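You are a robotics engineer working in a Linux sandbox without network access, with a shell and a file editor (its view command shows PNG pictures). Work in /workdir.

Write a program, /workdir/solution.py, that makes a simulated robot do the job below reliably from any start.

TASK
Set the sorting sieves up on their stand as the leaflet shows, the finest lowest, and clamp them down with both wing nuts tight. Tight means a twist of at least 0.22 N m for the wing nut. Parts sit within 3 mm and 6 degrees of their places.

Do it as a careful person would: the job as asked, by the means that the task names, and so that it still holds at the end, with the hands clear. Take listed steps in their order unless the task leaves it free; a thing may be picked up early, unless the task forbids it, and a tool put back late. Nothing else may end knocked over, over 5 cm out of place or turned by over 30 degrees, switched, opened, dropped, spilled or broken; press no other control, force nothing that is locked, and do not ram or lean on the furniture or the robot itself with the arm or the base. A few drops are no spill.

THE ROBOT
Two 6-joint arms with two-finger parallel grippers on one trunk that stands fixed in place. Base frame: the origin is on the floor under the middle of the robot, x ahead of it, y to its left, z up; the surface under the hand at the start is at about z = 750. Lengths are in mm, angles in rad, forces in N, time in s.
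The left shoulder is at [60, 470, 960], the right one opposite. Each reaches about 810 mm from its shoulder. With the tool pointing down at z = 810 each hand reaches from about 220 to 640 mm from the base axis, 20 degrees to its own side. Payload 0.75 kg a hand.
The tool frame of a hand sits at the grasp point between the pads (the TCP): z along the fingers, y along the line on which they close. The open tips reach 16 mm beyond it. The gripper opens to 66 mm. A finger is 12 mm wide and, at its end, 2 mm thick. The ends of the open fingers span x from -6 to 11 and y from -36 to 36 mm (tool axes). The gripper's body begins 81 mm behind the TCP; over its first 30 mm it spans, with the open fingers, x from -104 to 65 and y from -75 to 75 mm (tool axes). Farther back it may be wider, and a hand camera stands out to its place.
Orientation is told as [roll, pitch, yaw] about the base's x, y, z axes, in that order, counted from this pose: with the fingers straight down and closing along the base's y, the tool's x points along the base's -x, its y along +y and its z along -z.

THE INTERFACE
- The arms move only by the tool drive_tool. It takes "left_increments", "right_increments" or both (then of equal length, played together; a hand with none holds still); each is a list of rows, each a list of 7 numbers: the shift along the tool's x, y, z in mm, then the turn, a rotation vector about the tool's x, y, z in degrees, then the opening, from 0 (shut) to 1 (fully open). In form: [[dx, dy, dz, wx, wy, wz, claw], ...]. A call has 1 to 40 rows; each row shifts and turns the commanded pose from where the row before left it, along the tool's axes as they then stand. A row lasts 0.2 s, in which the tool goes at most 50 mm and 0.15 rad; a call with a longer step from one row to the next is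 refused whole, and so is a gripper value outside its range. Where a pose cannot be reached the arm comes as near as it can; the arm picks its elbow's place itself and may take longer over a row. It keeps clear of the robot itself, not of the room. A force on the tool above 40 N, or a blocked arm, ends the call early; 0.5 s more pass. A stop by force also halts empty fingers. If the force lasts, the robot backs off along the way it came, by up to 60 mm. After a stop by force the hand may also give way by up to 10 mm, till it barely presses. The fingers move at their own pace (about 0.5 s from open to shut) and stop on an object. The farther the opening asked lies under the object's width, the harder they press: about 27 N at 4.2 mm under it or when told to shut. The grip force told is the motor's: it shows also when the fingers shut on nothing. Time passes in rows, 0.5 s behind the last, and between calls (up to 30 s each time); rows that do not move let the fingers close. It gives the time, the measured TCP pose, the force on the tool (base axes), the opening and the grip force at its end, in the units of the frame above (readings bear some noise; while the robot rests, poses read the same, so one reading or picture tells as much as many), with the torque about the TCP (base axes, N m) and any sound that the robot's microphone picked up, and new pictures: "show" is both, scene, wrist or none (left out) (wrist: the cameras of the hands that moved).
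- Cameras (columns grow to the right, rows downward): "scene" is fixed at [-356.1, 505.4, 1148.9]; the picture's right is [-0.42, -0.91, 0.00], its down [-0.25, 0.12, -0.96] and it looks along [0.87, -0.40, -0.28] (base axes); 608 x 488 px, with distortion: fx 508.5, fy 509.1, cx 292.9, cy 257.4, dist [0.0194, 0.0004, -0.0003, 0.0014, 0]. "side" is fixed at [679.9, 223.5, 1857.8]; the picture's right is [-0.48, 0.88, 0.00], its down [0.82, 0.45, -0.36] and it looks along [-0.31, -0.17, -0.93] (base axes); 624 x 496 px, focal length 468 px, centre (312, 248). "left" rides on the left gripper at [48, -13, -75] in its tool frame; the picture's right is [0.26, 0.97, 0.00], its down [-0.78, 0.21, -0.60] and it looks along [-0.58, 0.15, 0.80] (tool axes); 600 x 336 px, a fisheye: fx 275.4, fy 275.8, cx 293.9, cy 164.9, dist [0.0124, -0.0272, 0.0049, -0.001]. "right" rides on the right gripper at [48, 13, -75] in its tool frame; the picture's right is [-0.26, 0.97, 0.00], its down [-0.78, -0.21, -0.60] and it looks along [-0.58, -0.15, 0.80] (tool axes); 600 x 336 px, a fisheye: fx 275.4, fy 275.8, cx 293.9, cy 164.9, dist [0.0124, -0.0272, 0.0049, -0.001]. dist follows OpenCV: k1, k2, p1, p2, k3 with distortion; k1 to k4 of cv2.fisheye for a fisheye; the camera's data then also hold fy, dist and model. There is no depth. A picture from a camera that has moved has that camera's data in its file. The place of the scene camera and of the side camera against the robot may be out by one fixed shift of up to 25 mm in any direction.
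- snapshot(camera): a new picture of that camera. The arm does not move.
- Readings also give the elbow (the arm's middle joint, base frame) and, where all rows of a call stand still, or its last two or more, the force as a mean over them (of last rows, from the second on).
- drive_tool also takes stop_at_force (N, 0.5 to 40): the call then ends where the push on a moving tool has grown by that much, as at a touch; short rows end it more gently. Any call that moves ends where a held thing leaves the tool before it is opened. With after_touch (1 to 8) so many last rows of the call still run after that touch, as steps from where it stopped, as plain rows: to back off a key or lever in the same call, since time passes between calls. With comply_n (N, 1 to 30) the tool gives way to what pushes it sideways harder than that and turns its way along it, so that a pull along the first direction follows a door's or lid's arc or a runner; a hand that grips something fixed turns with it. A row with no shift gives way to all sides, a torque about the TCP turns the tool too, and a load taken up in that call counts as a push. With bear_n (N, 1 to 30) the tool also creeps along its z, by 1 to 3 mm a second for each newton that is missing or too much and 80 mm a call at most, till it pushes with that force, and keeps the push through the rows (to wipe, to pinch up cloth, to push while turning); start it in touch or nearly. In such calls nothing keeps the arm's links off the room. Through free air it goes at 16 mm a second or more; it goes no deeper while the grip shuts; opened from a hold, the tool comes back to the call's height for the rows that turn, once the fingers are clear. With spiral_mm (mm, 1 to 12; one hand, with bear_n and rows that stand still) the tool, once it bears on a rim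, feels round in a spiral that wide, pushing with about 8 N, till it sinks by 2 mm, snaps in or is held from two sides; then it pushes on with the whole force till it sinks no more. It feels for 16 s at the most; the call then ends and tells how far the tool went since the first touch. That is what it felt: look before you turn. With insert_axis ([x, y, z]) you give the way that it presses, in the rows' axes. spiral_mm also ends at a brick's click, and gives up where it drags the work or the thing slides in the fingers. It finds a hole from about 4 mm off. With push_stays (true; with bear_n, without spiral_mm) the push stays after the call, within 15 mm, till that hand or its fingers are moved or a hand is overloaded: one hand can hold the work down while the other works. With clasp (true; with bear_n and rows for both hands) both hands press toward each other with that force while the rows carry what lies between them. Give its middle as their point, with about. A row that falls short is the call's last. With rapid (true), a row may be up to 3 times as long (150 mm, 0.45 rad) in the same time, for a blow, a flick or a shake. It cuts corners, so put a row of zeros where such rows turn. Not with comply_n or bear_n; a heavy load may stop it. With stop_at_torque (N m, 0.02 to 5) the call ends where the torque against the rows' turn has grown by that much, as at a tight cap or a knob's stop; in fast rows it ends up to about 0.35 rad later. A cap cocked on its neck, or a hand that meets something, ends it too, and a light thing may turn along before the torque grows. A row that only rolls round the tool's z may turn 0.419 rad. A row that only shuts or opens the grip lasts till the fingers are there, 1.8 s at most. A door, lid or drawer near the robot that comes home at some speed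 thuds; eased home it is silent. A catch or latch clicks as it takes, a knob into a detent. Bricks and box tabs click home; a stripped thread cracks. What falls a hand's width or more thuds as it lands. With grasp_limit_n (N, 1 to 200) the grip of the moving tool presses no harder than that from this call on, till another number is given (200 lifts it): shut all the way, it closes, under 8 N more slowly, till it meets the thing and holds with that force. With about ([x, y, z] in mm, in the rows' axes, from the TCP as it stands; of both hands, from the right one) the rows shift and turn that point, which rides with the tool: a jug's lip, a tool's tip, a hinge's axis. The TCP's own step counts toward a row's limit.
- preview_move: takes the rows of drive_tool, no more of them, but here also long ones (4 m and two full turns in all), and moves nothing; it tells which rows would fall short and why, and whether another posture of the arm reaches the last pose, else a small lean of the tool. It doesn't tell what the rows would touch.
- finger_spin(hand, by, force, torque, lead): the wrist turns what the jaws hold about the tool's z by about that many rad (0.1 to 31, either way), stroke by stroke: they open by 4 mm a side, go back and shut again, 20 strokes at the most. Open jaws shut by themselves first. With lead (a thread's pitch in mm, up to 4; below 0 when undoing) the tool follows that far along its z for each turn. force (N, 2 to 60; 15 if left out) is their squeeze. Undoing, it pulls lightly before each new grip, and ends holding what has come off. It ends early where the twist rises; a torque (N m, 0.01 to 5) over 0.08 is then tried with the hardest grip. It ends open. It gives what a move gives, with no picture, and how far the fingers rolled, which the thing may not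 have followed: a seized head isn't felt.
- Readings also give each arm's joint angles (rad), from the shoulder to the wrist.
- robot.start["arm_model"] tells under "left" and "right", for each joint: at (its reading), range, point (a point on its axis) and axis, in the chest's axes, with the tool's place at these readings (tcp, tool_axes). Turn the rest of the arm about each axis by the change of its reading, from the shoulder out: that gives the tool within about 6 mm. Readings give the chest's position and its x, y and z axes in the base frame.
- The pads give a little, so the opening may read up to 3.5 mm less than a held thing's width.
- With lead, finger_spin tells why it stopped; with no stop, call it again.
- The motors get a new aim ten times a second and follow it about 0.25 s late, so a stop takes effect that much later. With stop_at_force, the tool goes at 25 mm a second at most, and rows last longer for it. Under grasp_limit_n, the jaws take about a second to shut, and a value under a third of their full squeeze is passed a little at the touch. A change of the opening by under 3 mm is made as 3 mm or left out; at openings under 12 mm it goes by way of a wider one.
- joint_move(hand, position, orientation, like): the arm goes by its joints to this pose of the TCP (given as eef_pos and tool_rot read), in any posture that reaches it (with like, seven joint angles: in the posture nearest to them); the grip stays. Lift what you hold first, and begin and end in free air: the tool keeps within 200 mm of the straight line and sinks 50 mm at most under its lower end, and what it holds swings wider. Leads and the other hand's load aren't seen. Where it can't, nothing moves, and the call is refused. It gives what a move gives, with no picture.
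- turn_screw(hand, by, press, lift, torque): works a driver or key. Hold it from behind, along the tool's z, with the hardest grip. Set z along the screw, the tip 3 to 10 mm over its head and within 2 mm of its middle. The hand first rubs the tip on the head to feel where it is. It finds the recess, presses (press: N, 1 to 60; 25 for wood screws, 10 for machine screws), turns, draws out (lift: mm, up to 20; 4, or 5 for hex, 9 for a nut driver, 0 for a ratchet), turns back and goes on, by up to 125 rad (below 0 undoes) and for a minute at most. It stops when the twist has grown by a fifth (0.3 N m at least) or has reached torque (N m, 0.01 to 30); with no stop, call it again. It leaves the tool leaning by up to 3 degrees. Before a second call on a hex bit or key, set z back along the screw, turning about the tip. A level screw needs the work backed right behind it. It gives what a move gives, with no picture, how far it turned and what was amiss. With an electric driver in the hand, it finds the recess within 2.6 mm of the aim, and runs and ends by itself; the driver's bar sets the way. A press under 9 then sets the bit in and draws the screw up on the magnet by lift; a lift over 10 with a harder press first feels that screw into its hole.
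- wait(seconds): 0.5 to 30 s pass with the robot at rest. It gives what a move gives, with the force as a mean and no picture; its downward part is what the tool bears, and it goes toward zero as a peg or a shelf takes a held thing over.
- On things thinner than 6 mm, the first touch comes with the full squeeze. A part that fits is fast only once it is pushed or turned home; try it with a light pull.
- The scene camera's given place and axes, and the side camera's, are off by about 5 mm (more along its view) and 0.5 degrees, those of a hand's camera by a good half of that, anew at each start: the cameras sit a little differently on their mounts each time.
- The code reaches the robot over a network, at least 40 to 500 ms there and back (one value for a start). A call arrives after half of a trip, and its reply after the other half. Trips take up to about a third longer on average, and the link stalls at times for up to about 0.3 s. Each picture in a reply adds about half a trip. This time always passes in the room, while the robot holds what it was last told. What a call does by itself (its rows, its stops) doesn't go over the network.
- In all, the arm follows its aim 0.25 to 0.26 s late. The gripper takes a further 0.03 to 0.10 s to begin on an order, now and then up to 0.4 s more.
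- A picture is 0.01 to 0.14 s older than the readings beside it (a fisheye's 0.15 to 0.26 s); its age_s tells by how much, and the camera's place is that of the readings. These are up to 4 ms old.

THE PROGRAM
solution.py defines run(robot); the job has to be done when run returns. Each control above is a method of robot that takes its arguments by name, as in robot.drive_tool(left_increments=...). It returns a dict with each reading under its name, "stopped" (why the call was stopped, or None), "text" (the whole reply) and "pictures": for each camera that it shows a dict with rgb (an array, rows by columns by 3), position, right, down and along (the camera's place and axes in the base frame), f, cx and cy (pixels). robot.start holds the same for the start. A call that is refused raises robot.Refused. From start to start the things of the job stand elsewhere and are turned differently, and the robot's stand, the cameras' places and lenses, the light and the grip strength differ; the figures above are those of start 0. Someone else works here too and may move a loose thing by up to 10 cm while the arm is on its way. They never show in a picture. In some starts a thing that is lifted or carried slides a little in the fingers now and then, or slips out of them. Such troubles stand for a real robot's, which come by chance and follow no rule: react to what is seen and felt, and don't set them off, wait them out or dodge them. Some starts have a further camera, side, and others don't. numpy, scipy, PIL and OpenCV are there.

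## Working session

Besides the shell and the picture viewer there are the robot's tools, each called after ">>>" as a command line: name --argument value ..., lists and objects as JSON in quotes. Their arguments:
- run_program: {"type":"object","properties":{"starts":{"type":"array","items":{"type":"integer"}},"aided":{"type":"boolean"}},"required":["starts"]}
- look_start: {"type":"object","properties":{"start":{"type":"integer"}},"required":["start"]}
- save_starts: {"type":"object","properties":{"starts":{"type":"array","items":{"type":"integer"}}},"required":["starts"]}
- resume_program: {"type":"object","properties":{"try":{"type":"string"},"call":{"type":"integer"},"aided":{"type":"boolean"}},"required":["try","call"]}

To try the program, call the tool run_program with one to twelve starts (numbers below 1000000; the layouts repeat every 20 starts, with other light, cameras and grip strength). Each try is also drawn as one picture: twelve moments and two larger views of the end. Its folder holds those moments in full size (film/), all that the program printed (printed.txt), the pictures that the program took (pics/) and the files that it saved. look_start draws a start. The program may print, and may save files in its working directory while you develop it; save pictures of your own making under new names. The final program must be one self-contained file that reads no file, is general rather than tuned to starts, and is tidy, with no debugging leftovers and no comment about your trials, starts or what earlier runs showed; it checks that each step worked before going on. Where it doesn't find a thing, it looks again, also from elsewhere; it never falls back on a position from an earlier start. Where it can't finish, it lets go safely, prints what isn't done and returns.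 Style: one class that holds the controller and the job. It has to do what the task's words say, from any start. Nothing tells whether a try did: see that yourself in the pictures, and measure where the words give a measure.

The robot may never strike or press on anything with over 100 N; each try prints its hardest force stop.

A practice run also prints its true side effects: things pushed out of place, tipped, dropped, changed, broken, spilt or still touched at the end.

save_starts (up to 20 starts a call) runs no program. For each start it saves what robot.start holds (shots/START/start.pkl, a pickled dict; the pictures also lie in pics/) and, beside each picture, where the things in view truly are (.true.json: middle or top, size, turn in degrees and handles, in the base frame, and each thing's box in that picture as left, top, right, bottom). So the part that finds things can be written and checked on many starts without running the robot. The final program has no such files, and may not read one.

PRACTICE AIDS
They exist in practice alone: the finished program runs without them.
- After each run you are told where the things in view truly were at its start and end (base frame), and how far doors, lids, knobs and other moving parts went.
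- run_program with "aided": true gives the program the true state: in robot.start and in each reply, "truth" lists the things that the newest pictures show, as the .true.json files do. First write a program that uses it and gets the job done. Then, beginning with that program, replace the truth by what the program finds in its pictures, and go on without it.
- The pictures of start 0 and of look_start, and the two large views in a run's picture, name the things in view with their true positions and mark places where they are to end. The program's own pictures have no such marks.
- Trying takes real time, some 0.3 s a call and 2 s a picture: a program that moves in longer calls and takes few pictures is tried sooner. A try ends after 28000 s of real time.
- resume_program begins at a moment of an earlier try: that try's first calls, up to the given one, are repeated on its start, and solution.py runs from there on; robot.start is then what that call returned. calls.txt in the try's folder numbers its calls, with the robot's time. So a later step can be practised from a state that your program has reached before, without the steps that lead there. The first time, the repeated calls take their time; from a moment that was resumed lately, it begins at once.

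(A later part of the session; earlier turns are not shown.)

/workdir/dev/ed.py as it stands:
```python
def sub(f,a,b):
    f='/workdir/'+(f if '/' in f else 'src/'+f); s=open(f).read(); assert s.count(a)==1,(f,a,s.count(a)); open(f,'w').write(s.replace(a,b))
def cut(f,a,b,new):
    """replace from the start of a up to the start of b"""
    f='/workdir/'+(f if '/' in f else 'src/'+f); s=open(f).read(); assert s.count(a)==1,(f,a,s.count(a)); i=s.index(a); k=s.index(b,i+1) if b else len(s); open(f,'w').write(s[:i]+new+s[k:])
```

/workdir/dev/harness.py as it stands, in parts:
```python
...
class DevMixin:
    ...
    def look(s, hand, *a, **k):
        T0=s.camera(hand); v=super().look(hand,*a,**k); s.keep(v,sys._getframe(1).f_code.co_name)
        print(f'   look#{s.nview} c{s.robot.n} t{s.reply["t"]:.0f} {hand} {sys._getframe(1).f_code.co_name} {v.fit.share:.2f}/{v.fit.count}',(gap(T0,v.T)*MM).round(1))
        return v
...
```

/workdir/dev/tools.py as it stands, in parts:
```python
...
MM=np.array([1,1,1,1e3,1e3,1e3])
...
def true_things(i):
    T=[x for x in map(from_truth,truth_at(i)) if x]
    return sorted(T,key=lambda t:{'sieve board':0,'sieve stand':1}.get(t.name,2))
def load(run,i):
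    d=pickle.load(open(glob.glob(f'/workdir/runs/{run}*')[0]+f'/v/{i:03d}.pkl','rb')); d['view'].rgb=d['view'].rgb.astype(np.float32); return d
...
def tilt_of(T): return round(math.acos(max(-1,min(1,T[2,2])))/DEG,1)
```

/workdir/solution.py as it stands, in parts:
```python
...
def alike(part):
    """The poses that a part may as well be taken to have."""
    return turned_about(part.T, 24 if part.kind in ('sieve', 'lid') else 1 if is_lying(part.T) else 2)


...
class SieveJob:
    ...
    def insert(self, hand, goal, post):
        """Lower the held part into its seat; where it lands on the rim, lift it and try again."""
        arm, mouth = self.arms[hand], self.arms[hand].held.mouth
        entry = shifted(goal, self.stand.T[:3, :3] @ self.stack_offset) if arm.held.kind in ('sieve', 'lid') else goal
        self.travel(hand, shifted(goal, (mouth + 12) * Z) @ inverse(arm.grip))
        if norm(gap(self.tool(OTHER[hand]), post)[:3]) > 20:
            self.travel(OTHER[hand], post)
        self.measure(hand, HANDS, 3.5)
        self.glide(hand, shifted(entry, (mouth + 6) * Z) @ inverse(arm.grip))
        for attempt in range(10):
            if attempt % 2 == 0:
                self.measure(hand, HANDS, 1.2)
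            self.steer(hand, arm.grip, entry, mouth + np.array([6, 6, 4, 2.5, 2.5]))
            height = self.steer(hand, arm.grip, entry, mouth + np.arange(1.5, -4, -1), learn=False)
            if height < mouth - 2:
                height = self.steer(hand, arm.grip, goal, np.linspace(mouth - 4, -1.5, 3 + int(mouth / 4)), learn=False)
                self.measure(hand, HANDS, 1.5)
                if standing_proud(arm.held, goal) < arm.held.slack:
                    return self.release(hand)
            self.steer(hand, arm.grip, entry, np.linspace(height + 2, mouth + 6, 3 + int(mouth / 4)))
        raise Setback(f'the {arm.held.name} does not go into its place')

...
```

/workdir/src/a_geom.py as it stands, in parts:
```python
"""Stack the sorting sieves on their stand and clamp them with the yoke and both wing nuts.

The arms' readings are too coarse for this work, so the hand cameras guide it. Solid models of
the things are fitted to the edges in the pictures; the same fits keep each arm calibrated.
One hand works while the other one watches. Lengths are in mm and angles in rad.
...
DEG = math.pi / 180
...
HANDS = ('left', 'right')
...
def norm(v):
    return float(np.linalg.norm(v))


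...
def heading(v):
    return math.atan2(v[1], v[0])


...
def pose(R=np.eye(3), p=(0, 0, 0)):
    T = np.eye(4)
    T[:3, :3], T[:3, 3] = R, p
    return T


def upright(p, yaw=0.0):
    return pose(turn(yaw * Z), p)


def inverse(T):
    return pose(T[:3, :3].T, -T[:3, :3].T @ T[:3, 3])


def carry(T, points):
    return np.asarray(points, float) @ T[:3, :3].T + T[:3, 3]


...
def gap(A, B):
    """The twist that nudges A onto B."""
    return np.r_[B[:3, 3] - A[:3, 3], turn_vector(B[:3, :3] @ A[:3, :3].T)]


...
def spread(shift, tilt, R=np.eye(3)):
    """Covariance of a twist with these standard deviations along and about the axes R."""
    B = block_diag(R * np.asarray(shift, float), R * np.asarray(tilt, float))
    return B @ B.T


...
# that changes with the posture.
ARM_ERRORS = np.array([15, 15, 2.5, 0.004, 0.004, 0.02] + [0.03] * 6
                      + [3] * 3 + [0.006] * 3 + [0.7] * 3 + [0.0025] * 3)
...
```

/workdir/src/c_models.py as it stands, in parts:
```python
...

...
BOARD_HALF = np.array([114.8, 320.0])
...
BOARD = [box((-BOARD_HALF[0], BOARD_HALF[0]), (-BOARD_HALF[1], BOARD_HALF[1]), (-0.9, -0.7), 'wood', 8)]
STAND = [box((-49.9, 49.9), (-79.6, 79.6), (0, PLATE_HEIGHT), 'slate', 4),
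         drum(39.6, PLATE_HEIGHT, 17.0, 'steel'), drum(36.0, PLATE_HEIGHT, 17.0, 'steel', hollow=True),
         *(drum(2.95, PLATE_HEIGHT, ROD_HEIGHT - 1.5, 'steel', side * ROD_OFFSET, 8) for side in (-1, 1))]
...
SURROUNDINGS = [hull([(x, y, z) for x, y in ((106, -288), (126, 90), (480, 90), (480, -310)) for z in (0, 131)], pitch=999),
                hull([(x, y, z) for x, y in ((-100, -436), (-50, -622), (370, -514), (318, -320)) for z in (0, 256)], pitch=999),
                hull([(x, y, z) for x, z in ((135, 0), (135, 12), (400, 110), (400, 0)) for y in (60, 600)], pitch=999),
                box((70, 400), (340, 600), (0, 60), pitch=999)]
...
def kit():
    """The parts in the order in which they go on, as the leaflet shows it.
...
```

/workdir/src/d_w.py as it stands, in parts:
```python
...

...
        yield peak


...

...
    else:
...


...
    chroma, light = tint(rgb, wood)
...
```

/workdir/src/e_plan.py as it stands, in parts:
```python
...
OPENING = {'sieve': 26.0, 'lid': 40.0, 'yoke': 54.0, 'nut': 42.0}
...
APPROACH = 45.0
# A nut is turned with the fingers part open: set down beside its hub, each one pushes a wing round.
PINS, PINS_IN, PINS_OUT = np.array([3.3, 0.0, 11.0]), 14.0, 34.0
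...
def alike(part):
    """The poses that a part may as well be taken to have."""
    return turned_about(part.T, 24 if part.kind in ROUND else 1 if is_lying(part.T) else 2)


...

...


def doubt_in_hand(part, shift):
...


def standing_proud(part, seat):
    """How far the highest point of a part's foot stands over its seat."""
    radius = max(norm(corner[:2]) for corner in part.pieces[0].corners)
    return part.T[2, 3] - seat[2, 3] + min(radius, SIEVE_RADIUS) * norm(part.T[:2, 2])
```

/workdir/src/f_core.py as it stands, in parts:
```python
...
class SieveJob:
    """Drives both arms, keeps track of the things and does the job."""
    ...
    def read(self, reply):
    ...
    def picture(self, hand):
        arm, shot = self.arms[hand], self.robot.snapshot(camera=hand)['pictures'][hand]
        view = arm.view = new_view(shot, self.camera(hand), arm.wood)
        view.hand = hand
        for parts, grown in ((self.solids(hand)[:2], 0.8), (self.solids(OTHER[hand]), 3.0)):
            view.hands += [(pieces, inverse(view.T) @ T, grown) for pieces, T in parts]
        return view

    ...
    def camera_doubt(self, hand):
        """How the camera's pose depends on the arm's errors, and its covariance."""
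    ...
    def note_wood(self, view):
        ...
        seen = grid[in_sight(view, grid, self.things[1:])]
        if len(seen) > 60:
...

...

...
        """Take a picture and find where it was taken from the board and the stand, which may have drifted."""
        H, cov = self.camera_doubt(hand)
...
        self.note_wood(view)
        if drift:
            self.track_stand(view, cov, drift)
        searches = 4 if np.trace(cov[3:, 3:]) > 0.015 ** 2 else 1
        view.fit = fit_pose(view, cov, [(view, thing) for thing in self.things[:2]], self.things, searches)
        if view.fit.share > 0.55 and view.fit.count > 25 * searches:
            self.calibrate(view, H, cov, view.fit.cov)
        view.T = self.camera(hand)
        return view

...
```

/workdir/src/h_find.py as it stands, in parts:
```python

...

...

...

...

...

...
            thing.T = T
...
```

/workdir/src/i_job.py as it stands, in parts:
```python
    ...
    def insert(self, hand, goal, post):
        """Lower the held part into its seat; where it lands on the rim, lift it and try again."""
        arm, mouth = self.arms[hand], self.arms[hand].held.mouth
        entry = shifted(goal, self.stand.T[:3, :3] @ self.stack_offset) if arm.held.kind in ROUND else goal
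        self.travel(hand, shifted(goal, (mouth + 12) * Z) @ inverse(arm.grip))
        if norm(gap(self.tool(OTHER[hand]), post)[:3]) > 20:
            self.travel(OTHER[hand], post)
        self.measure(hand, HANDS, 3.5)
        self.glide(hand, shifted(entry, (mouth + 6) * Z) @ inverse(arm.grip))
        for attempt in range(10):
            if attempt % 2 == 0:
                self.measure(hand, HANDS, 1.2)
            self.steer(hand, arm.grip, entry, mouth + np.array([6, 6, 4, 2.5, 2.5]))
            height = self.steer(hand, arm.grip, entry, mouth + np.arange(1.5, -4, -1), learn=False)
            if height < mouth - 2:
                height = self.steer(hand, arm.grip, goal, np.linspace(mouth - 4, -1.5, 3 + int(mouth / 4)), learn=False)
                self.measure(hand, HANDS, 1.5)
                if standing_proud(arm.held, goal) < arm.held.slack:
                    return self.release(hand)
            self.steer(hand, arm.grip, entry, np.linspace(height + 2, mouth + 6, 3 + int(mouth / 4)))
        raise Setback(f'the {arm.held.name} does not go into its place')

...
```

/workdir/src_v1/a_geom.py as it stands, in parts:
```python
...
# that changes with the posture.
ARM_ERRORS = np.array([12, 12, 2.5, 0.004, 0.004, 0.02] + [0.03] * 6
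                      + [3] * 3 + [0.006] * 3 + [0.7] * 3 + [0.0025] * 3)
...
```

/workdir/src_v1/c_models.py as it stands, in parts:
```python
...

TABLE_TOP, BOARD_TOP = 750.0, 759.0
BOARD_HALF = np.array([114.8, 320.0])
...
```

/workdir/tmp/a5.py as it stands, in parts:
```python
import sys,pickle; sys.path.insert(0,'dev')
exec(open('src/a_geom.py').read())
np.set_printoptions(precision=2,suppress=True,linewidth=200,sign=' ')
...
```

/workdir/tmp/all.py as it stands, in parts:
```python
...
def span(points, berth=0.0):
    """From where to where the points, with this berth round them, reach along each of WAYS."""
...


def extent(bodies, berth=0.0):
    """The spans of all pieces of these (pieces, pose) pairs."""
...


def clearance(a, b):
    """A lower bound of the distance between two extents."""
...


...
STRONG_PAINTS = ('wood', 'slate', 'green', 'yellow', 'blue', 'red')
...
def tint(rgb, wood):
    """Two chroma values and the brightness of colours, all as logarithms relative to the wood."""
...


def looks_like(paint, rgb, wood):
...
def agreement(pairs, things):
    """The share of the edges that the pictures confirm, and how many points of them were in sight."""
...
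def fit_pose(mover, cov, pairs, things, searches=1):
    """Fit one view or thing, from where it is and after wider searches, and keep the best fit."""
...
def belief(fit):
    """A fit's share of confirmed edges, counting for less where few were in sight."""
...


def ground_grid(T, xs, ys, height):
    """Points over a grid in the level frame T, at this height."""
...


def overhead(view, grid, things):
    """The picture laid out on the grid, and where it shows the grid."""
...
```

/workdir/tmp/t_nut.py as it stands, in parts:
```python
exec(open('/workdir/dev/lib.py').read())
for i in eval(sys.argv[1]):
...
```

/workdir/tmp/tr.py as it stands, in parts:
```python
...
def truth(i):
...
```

View /workdir/tmp/m.png

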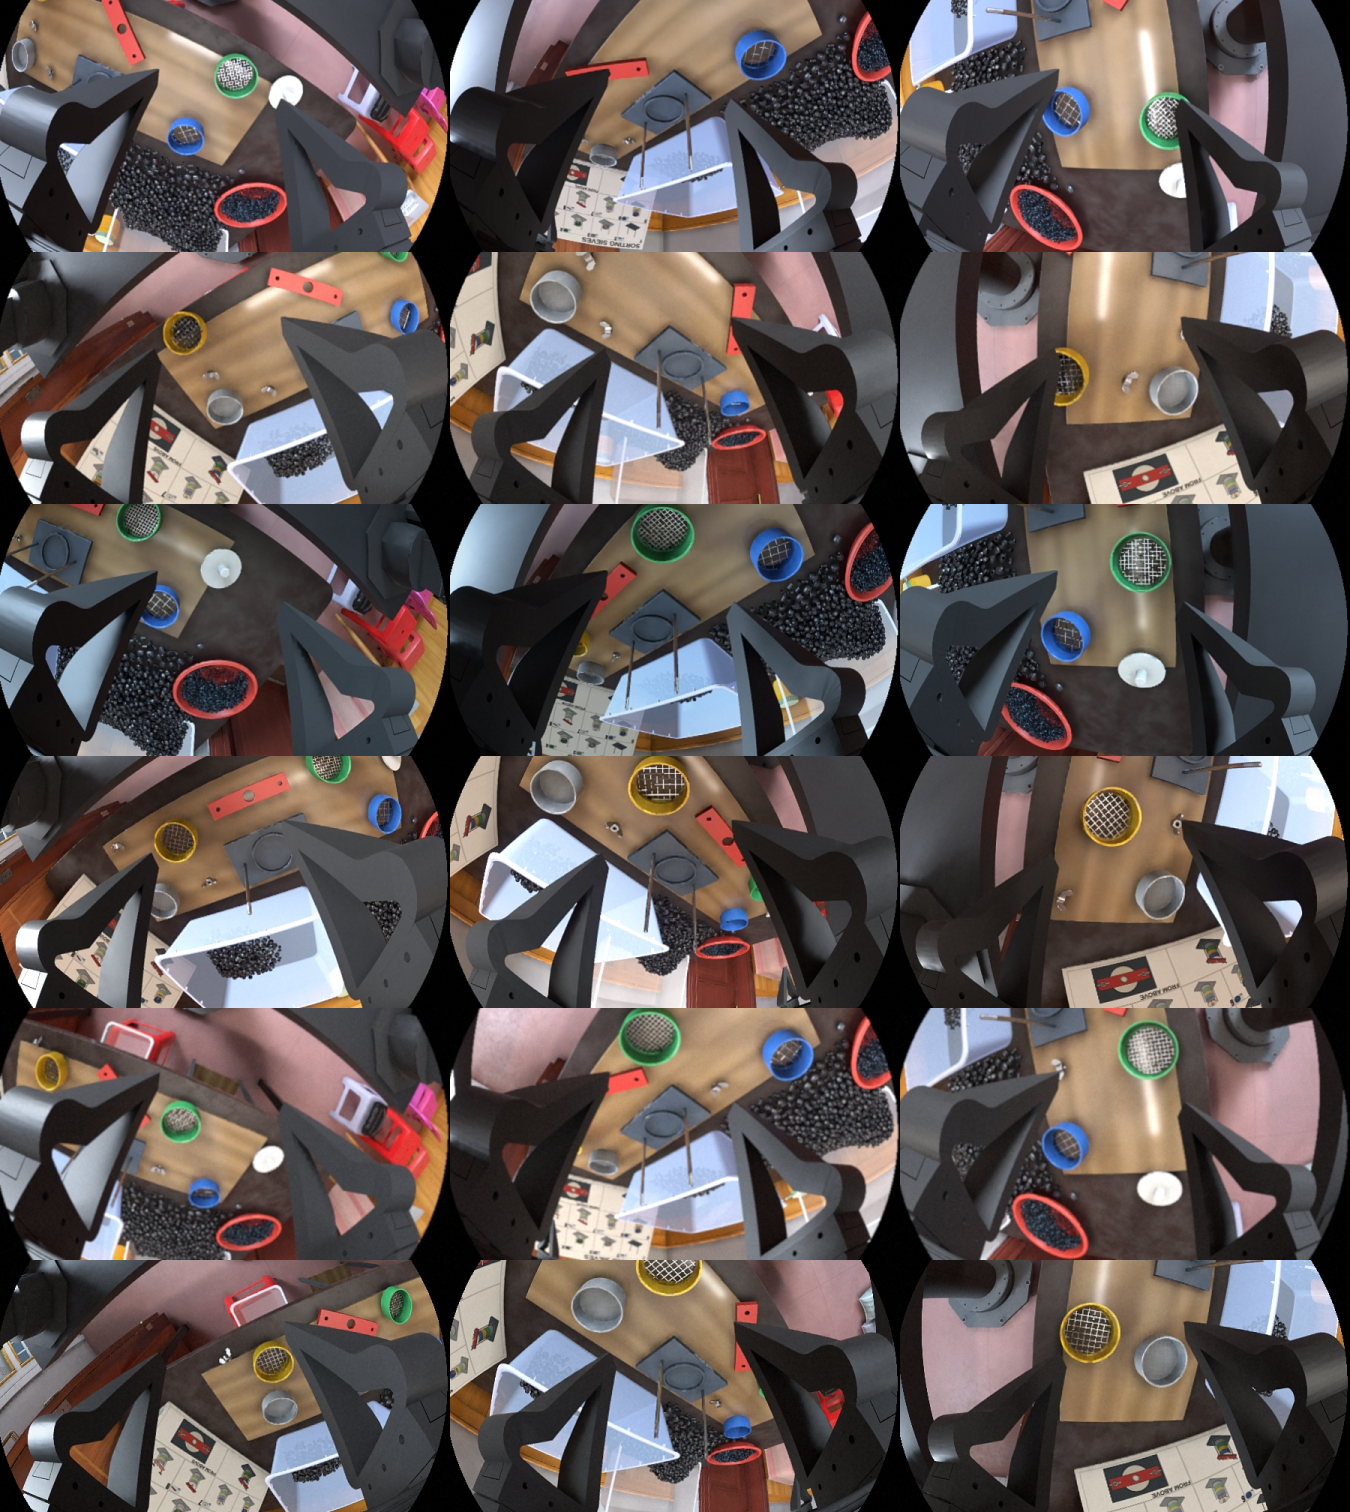

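```bash
cd /workdir; python3 - <<'E'
exec(open('/workdir/dev/ed.py').read())
open('/workdir/src/d_w.py','a').write('''def peaks(score, count, apart):
    """The cells of the highest peaks, at least so many cells apart."""
    score, cells = score.copy(), np.indices(score.shape)
    for _ in range(count):
        peak = np.unravel_index(score.argmax(), score.shape)
        score[np.hypot(cells[0] - peak[0], cells[1] - peak[1]) < apart] = -np.inf
        yield peak


def outline_score(values, weights, piece, yaw, step):
    """How much more the values are just inside a piece's outline than outside, for each cell as its middle."""
    def mean_over(low, high):
        kernel = ((depth > low) & (depth < high)).astype(np.float32)
        total, weight = (cv2.filter2D(layer.astype(np.float32), -1, kernel, borderType=cv2.BORDER_CONSTANT)
                         for layer in (values, weights))
        return total / (weight + 0.2 * kernel.sum())

    offsets = np.arange(-int(piece.size / step) - 6, int(piece.size / step) + 7) * step
    points = ground_grid(upright((0, 0, 0), -yaw), offsets, offsets, 0)[..., :2]
    if piece.radius:
        depth = piece.radius - np.linalg.norm(points, axis=-1)
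    else:
        depth = (piece.corners.max(0)[:2] - np.abs(points)).min(-1)
    return mean_over(0, 9 if piece.radius else 25) - mean_over(-22, -5)


def oddness(rgb, wood):
    """How much each cell of a laid-out picture differs, in hue or by being brighter, from those round it."""
    chroma, light = tint(rgb, wood)
    layers = np.clip(np.dstack([chroma * 150, light * 50]) + 128, 0, 255).astype(np.uint8)
    odd = (layers - cv2.medianBlur(layers, 27).astype(np.float32)) / 150
    return np.tanh(4 * np.linalg.norm(odd[..., :2], axis=-1) + 3 * np.abs(odd[..., 2]) + 3 * np.maximum(odd[..., 2], 0)) ** 2


''')
open('/workdir/src/h_find.py','w').write('''
    # ------------------------------------------------------------ finding the things

    def lay_out(self, views, height, step, rate):
        """A grid over the work area at a height, the sum of the views' ratings on it, and how many saw it."""
        grid = ground_grid(self.board.T, np.arange(-250, 251, step), np.arange(-510, 511, step), BOARD_TOP + height)
        values, weights = np.zeros((2, *grid.shape[:2]))
        for view in views:
            rgb, seen = overhead(view, grid, self.things[1:])
            values += seen * rate(rgb, view.wood)
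            weights += seen
        return grid, values, weights

    def is_open(self, grid):
        """Which points of a grid lie on the open part of the table."""
        local = carry(inverse(self.board.T), grid)
        local[..., 2] = 1
        outside = [(local @ piece.planes[:, :3].T + piece.planes[:, 3]).max(-1) > 0 for piece in SURROUNDINGS]
        return np.all(outside, axis=0) & (grid[..., 0] > TABLE_EDGE)

    def find_board(self, views):
        """The board is the bright oblong on the dark table."""
        grid, values, weights = self.lay_out(views, 0, 5, lambda rgb, wood: np.minimum(rgb[..., 0] / 120, 1))
        self.board.T = upright(grid[next(peaks(outline_score(values, weights, BOARD[0], 0.0, 5), 1, 1))])

    def likely_poses(self, thing, views):
        """Level poses at which the views show a thing's paint in its shape."""
        piece = thing.pieces[0]
        grid, values, weights = self.lay_out(views, piece.corners[:, 2].max() - 3, 4,
                                             lambda rgb, wood: looks_like(piece.paint, rgb, wood))
        yaws = [0.0] if piece.radius else np.arange(-90, 90, 10) * DEG
        scores = np.array([outline_score(values, weights, piece, yaw, 4) for yaw in yaws]) * self.is_open(grid)
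        for cell in peaks(scores.max(0), 4, 10):
            yield upright(np.r_[grid[cell][:2], BOARD_TOP], heading(self.board.T[:3, 0]) + yaws[scores.argmax(0)[cell]])

    def fit_resting(self, thing, T, views):
        """Fit a thing that rests near a pose, level or leaning on something."""
        pairs, thing.T = [(view, thing) for view in views], T
        fit = fit_pose(thing, doubt_at_rest(thing, 4), pairs, self.things, 1)
        if fit.share < 0.62 and thing is not self.stand:
            thing.T = T
            leaning = fit_pose(thing, doubt_in_hand(thing, 5), pairs, self.things, 2)
            if leaning.share > fit.share + 0.05:
                return leaning
        return fit

    def find(self, thing, views, guesses=()):
        """Find a thing in the views, at one of the guessed poses or anywhere; tells whether it did."""
        self.things = [one for one in self.things if one is not thing]
        poses, fits = list(guesses) + list(self.likely_poses(thing, views)), []
        self.things.insert(1 if thing is self.stand else len(self.things), thing)
        for T in poses:
            fits.append(self.fit_resting(thing, T, views))
            if belief(fits[-1]) > 0.55:
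                break
        best = max(fits, key=belief)
        thing.T = best.T
        return belief(best) > 0.42

    def nut_spots(self, views):
        """Spots at which something small lies that is none of the known things, the likeliest first."""
        grid, values, weights = self.lay_out(views, 5, 2, oddness)
        near, far = (cv2.GaussianBlur(values, (0, 0), blur) / (cv2.GaussianBlur(weights, (0, 0), blur) + 0.5) for blur in (3, 10))
        score = (near - 1.5 * far) * self.is_open(grid)
        room = extent([(thing.pieces, thing.T) for thing in self.things[1:]])
        return [grid[cell] for cell in peaks(score, 30, 13) if clearance(span(grid[cell][None]), room) > 9]

    def ground_at(self, spot):
        return BOARD_TOP if (np.abs(carry(inverse(self.board.T), spot)[:2]) < BOARD_HALF).all() else TABLE_TOP
''')
sub('c_models.py',"TABLE_TOP, BOARD_TOP = 750.0, 759.0","TABLE_TOP, TABLE_EDGE, BOARD_TOP = 750.0, 215.0, 759.0")
cut('f_core.py',"    def look(self","        self.note_wood(view)",'''    def look(self, hand, drift=0.0, view=None):
        """Take a picture and find where it was taken from the board and the stand, which may have drifted."""
        H, cov = self.camera_doubt(hand)
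        view = view or self.picture(hand)
''')
sub('a_geom.py',"ARM_ERRORS = np.array([12, 12,","ARM_ERRORS = np.array([15, 15,")
cut('e_plan.py',"def doubt_at_rest","def standing_proud",'''def doubt_at_rest(thing, shift):
    """The covariance of a resting thing's pose."""
    doubt = spread((shift, shift, 0.3), (0.005, 0.005, 1e-4 if thing.kind in ROUND else 0.08))
    if thing.kind == 'nut':
        return doubt + spread(0, (0, 0, 0.1), thing.T[:3, :3])
    return doubt + doubt_in_hand(thing, 1.0) if norm(thing.T[:2, 2]) > 0.03 else doubt


def doubt_in_hand(part, shift):
    return spread(shift, np.array([1, 1, 0.01 if part.kind in ROUND else 1]) * shift / 35, part.T[:3, :3])


''')
sub('e_plan.py',"APPROACH = 45.0\n","ROUND = ('sieve', 'lid')\nAPPROACH = 45.0\n")
sub('e_plan.py',"24 if part.kind in ('sieve', 'lid')","24 if part.kind in ROUND")
sub('i_job.py',"arm.held.kind in ('sieve', 'lid')","arm.held.kind in ROUND")
E
cat > tmp/t_find.py <<'E'
exec(open('/workdir/dev/lib.py').read())
for s in eval(sys.argv[1]):
    t0=time.time(); d=pickle.load(open(f'/workdir/runs/032_start{s}/survey.pkl','rb')); cur={}
    j=SieveJob(Record(start=d[0][1],snapshot=lambda camera:{'pictures':cur})); tr=true_things(s)
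    j.board=Record(name='board',kind='board',pieces=BOARD,T=upright((450,0,759))); j.stand=Record(name='stand',kind='stand',pieces=STAND); j.things=[j.board]
    def at(k):
        j.read(d[k][1]); cur.update({d[i][0]:d[i][2] for i in (k,k+1)})
    at(0); views=[j.picture(h) for h in HANDS]; j.find_board(views); off=j.board.T[:3,3]-tr[0].T[:3,3]
    views=[j.look(v.hand,view=v) for v in views]
    at(4); views+=[j.look(h) for h in HANDS]
    at(2); views+=[j.look(h) for h in HANDS]
    sh=lambda p:'%.2f'%agreement([(v,p) for v in views],j.things)[0]
    ok=j.find(j.stand,views); print(s,'board',off[:2],' '.join(f'{v.fit.share:.2f}/{v.fit.count}' for v in views),'stand',ok,(gap(tr[1].T,j.stand.T)*MM)[[0,1,5]].round(1)-np.r_[off[:2],0],sh(j.stand))
    out=[]
    for p in sorted(kit()[:6],key=lambda p:p.pieces[0].paint not in STRONG_PAINTS):
        ok=j.find(p,views); t=[t for t in tr if t.name==p.name][0].truth
        out.append(f"{p.name[:4]}{'' if ok else '!!'} {norm(carry(p.T,t['size'][2]/2*Z)-off-t['centre']):.1f} {tilt_of(p.T):.0f}/{t['tilt']} {sh(p)}")
    sp=j.nut_spots(views); N=[np.array(t.truth['centre']) for t in tr if t.name=='wing nut']
    print('   ',' | '.join(out),'nuts',[min((round(norm((x-off-n)[:2])),k) for k,x in enumerate(sp)) for n in N],'%.0fs'%(time.time()-t0))
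    pickle.dump((views,j.things),open(f'/workdir/tmp/find{s}.pkl','wb'))
E
(python3 tmp/t_find.py "[21,22,24,27,30]" > tmp/a.txt 2>&1 &  python3 tmp/t_find.py "[32,33,34,35,36]" > tmp/b.txt 2>&1; wait); cat tmp/a.txt tmp/b.txt
```

```text
21 board [ -5. -20.] 0.72/183 0.77/123 0.67/86 0.83/85 0.31/126 0.54/127 stand True [  2.9   5.4 -14. ] 0.57
    fine 13.1 6/0 0.57 | medi 4.8 0/0 0.54 | coar 17.4 3/0 0.57 | clam 7.6 2/0 0.72 | catc 6.7 0/0 0.57 | siev 3.9 0/14 0.54 nuts [(5, 4), (8, 12)] 12s
22 board [0. 5.] 0.56/149 0.68/145 0.74/96 0.71/87 0.49/128 0.51/130 stand True [ 0.7 -0.6 -5.7] 0.63
    fine 1.2 0/0 0.61 | medi 1.1 0/15 0.69 | coar 0.5 0/0 0.58 | clam 1.5 0/0 0.56 | catc 1.0 0/0 0.88 | siev 5.5 9/10 0.54 nuts [(5, 2), (0, 1)] 9s
24 board [ -10. -455.] 0.50/43 0.32/146 0.00/0 0.24/112 0.38/111 0.43/77 stand True [  4.9 454.8  -3.4] 0.55
    fine!! 279.8 0/0 0.07 | medi 451.9 13/0 0.65 | coar!! 168.1 0/0 0.08 | clam 450.7 1/0 0.64 | catc 451.4 6/0 0.62 | siev 145.0 11/0 0.51 nuts [(28, 0), (79, 5)] 9s
27 board [  -5. -355.] 0.43/44 0.46/121 0.00/0 0.38/118 0.39/110 0.46/83 stand True [ -4.2 356.5  24.3] 0.48
    fine 352.1 8/0 0.75 | medi 352.1 2/0 0.63 | coar!! 310.6 4/0 0.18 | clam 351.8 9/0 0.57 | catc 353.7 3/0 0.56 | siev!! 817.0 0/16 0.39 nuts [(45, 17), (55, 5)] 11s
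30 board [ 110. -455.] 0.19/35 0.25/178 0.00/0 0.13/106 0.35/171 0.10/91 stand False [-300.9  -36.8   37. ] 0.28
    fine!! 635.3 0/14 0.09 | medi!! 476.7 0/0 0.37 | coar!! 219.7 0/0 0.03 | clam!! 462.7 0/0 0.33 | catc!! 736.3 0/0 0.31 | siev!! 185.5 0/12 0.36 nuts [(64, 14), (103, 0)] 14s
32 board [-25. -20.] 0.43/120 0.72/149 0.73/83 0.83/81 0.44/128 0.51/128 stand True [  6.    6.5 -90.5] 0.55
    fine!! 16.0 6/0 0.39 | medi!! 2.5 0/0 0.38 | coar!! 19.7 0/0 0.29 | clam 6.8 12/0 0.46 | catc!! 3.6 0/0 0.41 | siev 30.2 16/14 0.56 nuts [(7, 3), (11, 2)] 15s
33 board [ 250. -300.] 0.55/38 0.34/174 0.34/57 0.27/174 0.43/234 0.41/130 stand True [ -252.   -360.5 -1261.6] 0.50
    fine!! 395.6 0/0 0.04 | medi!! 326.3 0/0 0.14 | coar!! 376.4 12/0 0.35 | clam!! 235.4 16/0 0.44 | catc!! 400.3 4/0 0.22 | siev!! 138.6 0/15 0.16 nuts [(38, 9), (79, 2)] 14s
34 board [-15.  15.] 0.66/173 0.71/139 0.70/84 0.85/91 0.53/128 0.58/127 stand True [-0.4 -1.  -9.2] 0.54
    fine 6.5 1/0 0.63 | medi 1.1 0/0 0.72 | coar 10.6 3/0 0.52 | clam 5.6 5/0 0.58 | catc 0.4 0/0 0.68 | siev 13.5 9/8 0.49 nuts [(2, 2), (2, 4)] 10s
35 board [-5. 15.] 0.66/143 0.67/135 0.80/101 0.73/83 0.65/129 0.47/128 stand True [ 1.3 -0.6  0.1] 0.60
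    fine 0.9 0/0 0.78 | medi 2.2 13/14 0.59 | coar 0.7 0/0 0.61 | clam 4.4 4/0 0.58 | catc 1.2 0/0 0.58 | siev 4.2 0/9 0.72 nuts [(2, 1), (4, 0)] 9s
36 board [ -15. -315.] 0.30/38 0.34/146 0.00/0 0.35/111 0.34/88 0.30/98 stand True [ 14.9 323.2 -28.2] 0.49
    fine 322.6 0/0 0.46 | medi 321.8 3/0 0.52 | coar!! 325.7 6/0 0.42 | clam!! 324.3 0/0 0.30 | catc 316.3 4/0 0.55 | siev!! 294.0 0/0 0.40 nuts [(134, 13), (35, 13)] 13s
```

```bash
cd /workdir; ls; wc -l src/*.py dev/*.py
```

```text
__pycache__
dev
pics
runs
shots
solution.py
src
src_v1
start0
tmp
   210 src/a_geom.py
   117 src/b_solids.py
    77 src/c_models.py
   247 src/d_vision.py
    62 src/d_w.py
   136 src/e_plan.py
   199 src/f_core.py
   140 src/g_move.py
    69 src/h_find.py
   169 src/i_job.py
   158 src/k_clamp.py
    49 dev/ba.py
    49 dev/ba2.py
    49 dev/ba3.py
    91 dev/base.py
     4 dev/brief.py
    31 dev/cam.py
    35 dev/e1.py
    38 dev/e10.py
    25 dev/e11.py
    28 dev/e12.py
    21 dev/e13.py
     9 dev/e14.py
    15 dev/e15.py
    13 dev/e16.py
    14 dev/e17.py
    17 dev/e18.py
    14 dev/e19.py
    39 dev/e2.py
    37 dev/e3.py
    47 dev/e4.py
    20 dev/e5.py
    21 dev/e6.py
    29 dev/e7.py
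    42 dev/e8.py
    29 dev/e9.py
     5 dev/ed.py
    88 dev/fit0.py
    71 dev/harness.py
     6 dev/lib.py
    17 dev/mont.py
    14 dev/pins.py
    15 dev/show.py
    51 dev/tools.py
    48 dev/turn.py
  2665 total
```

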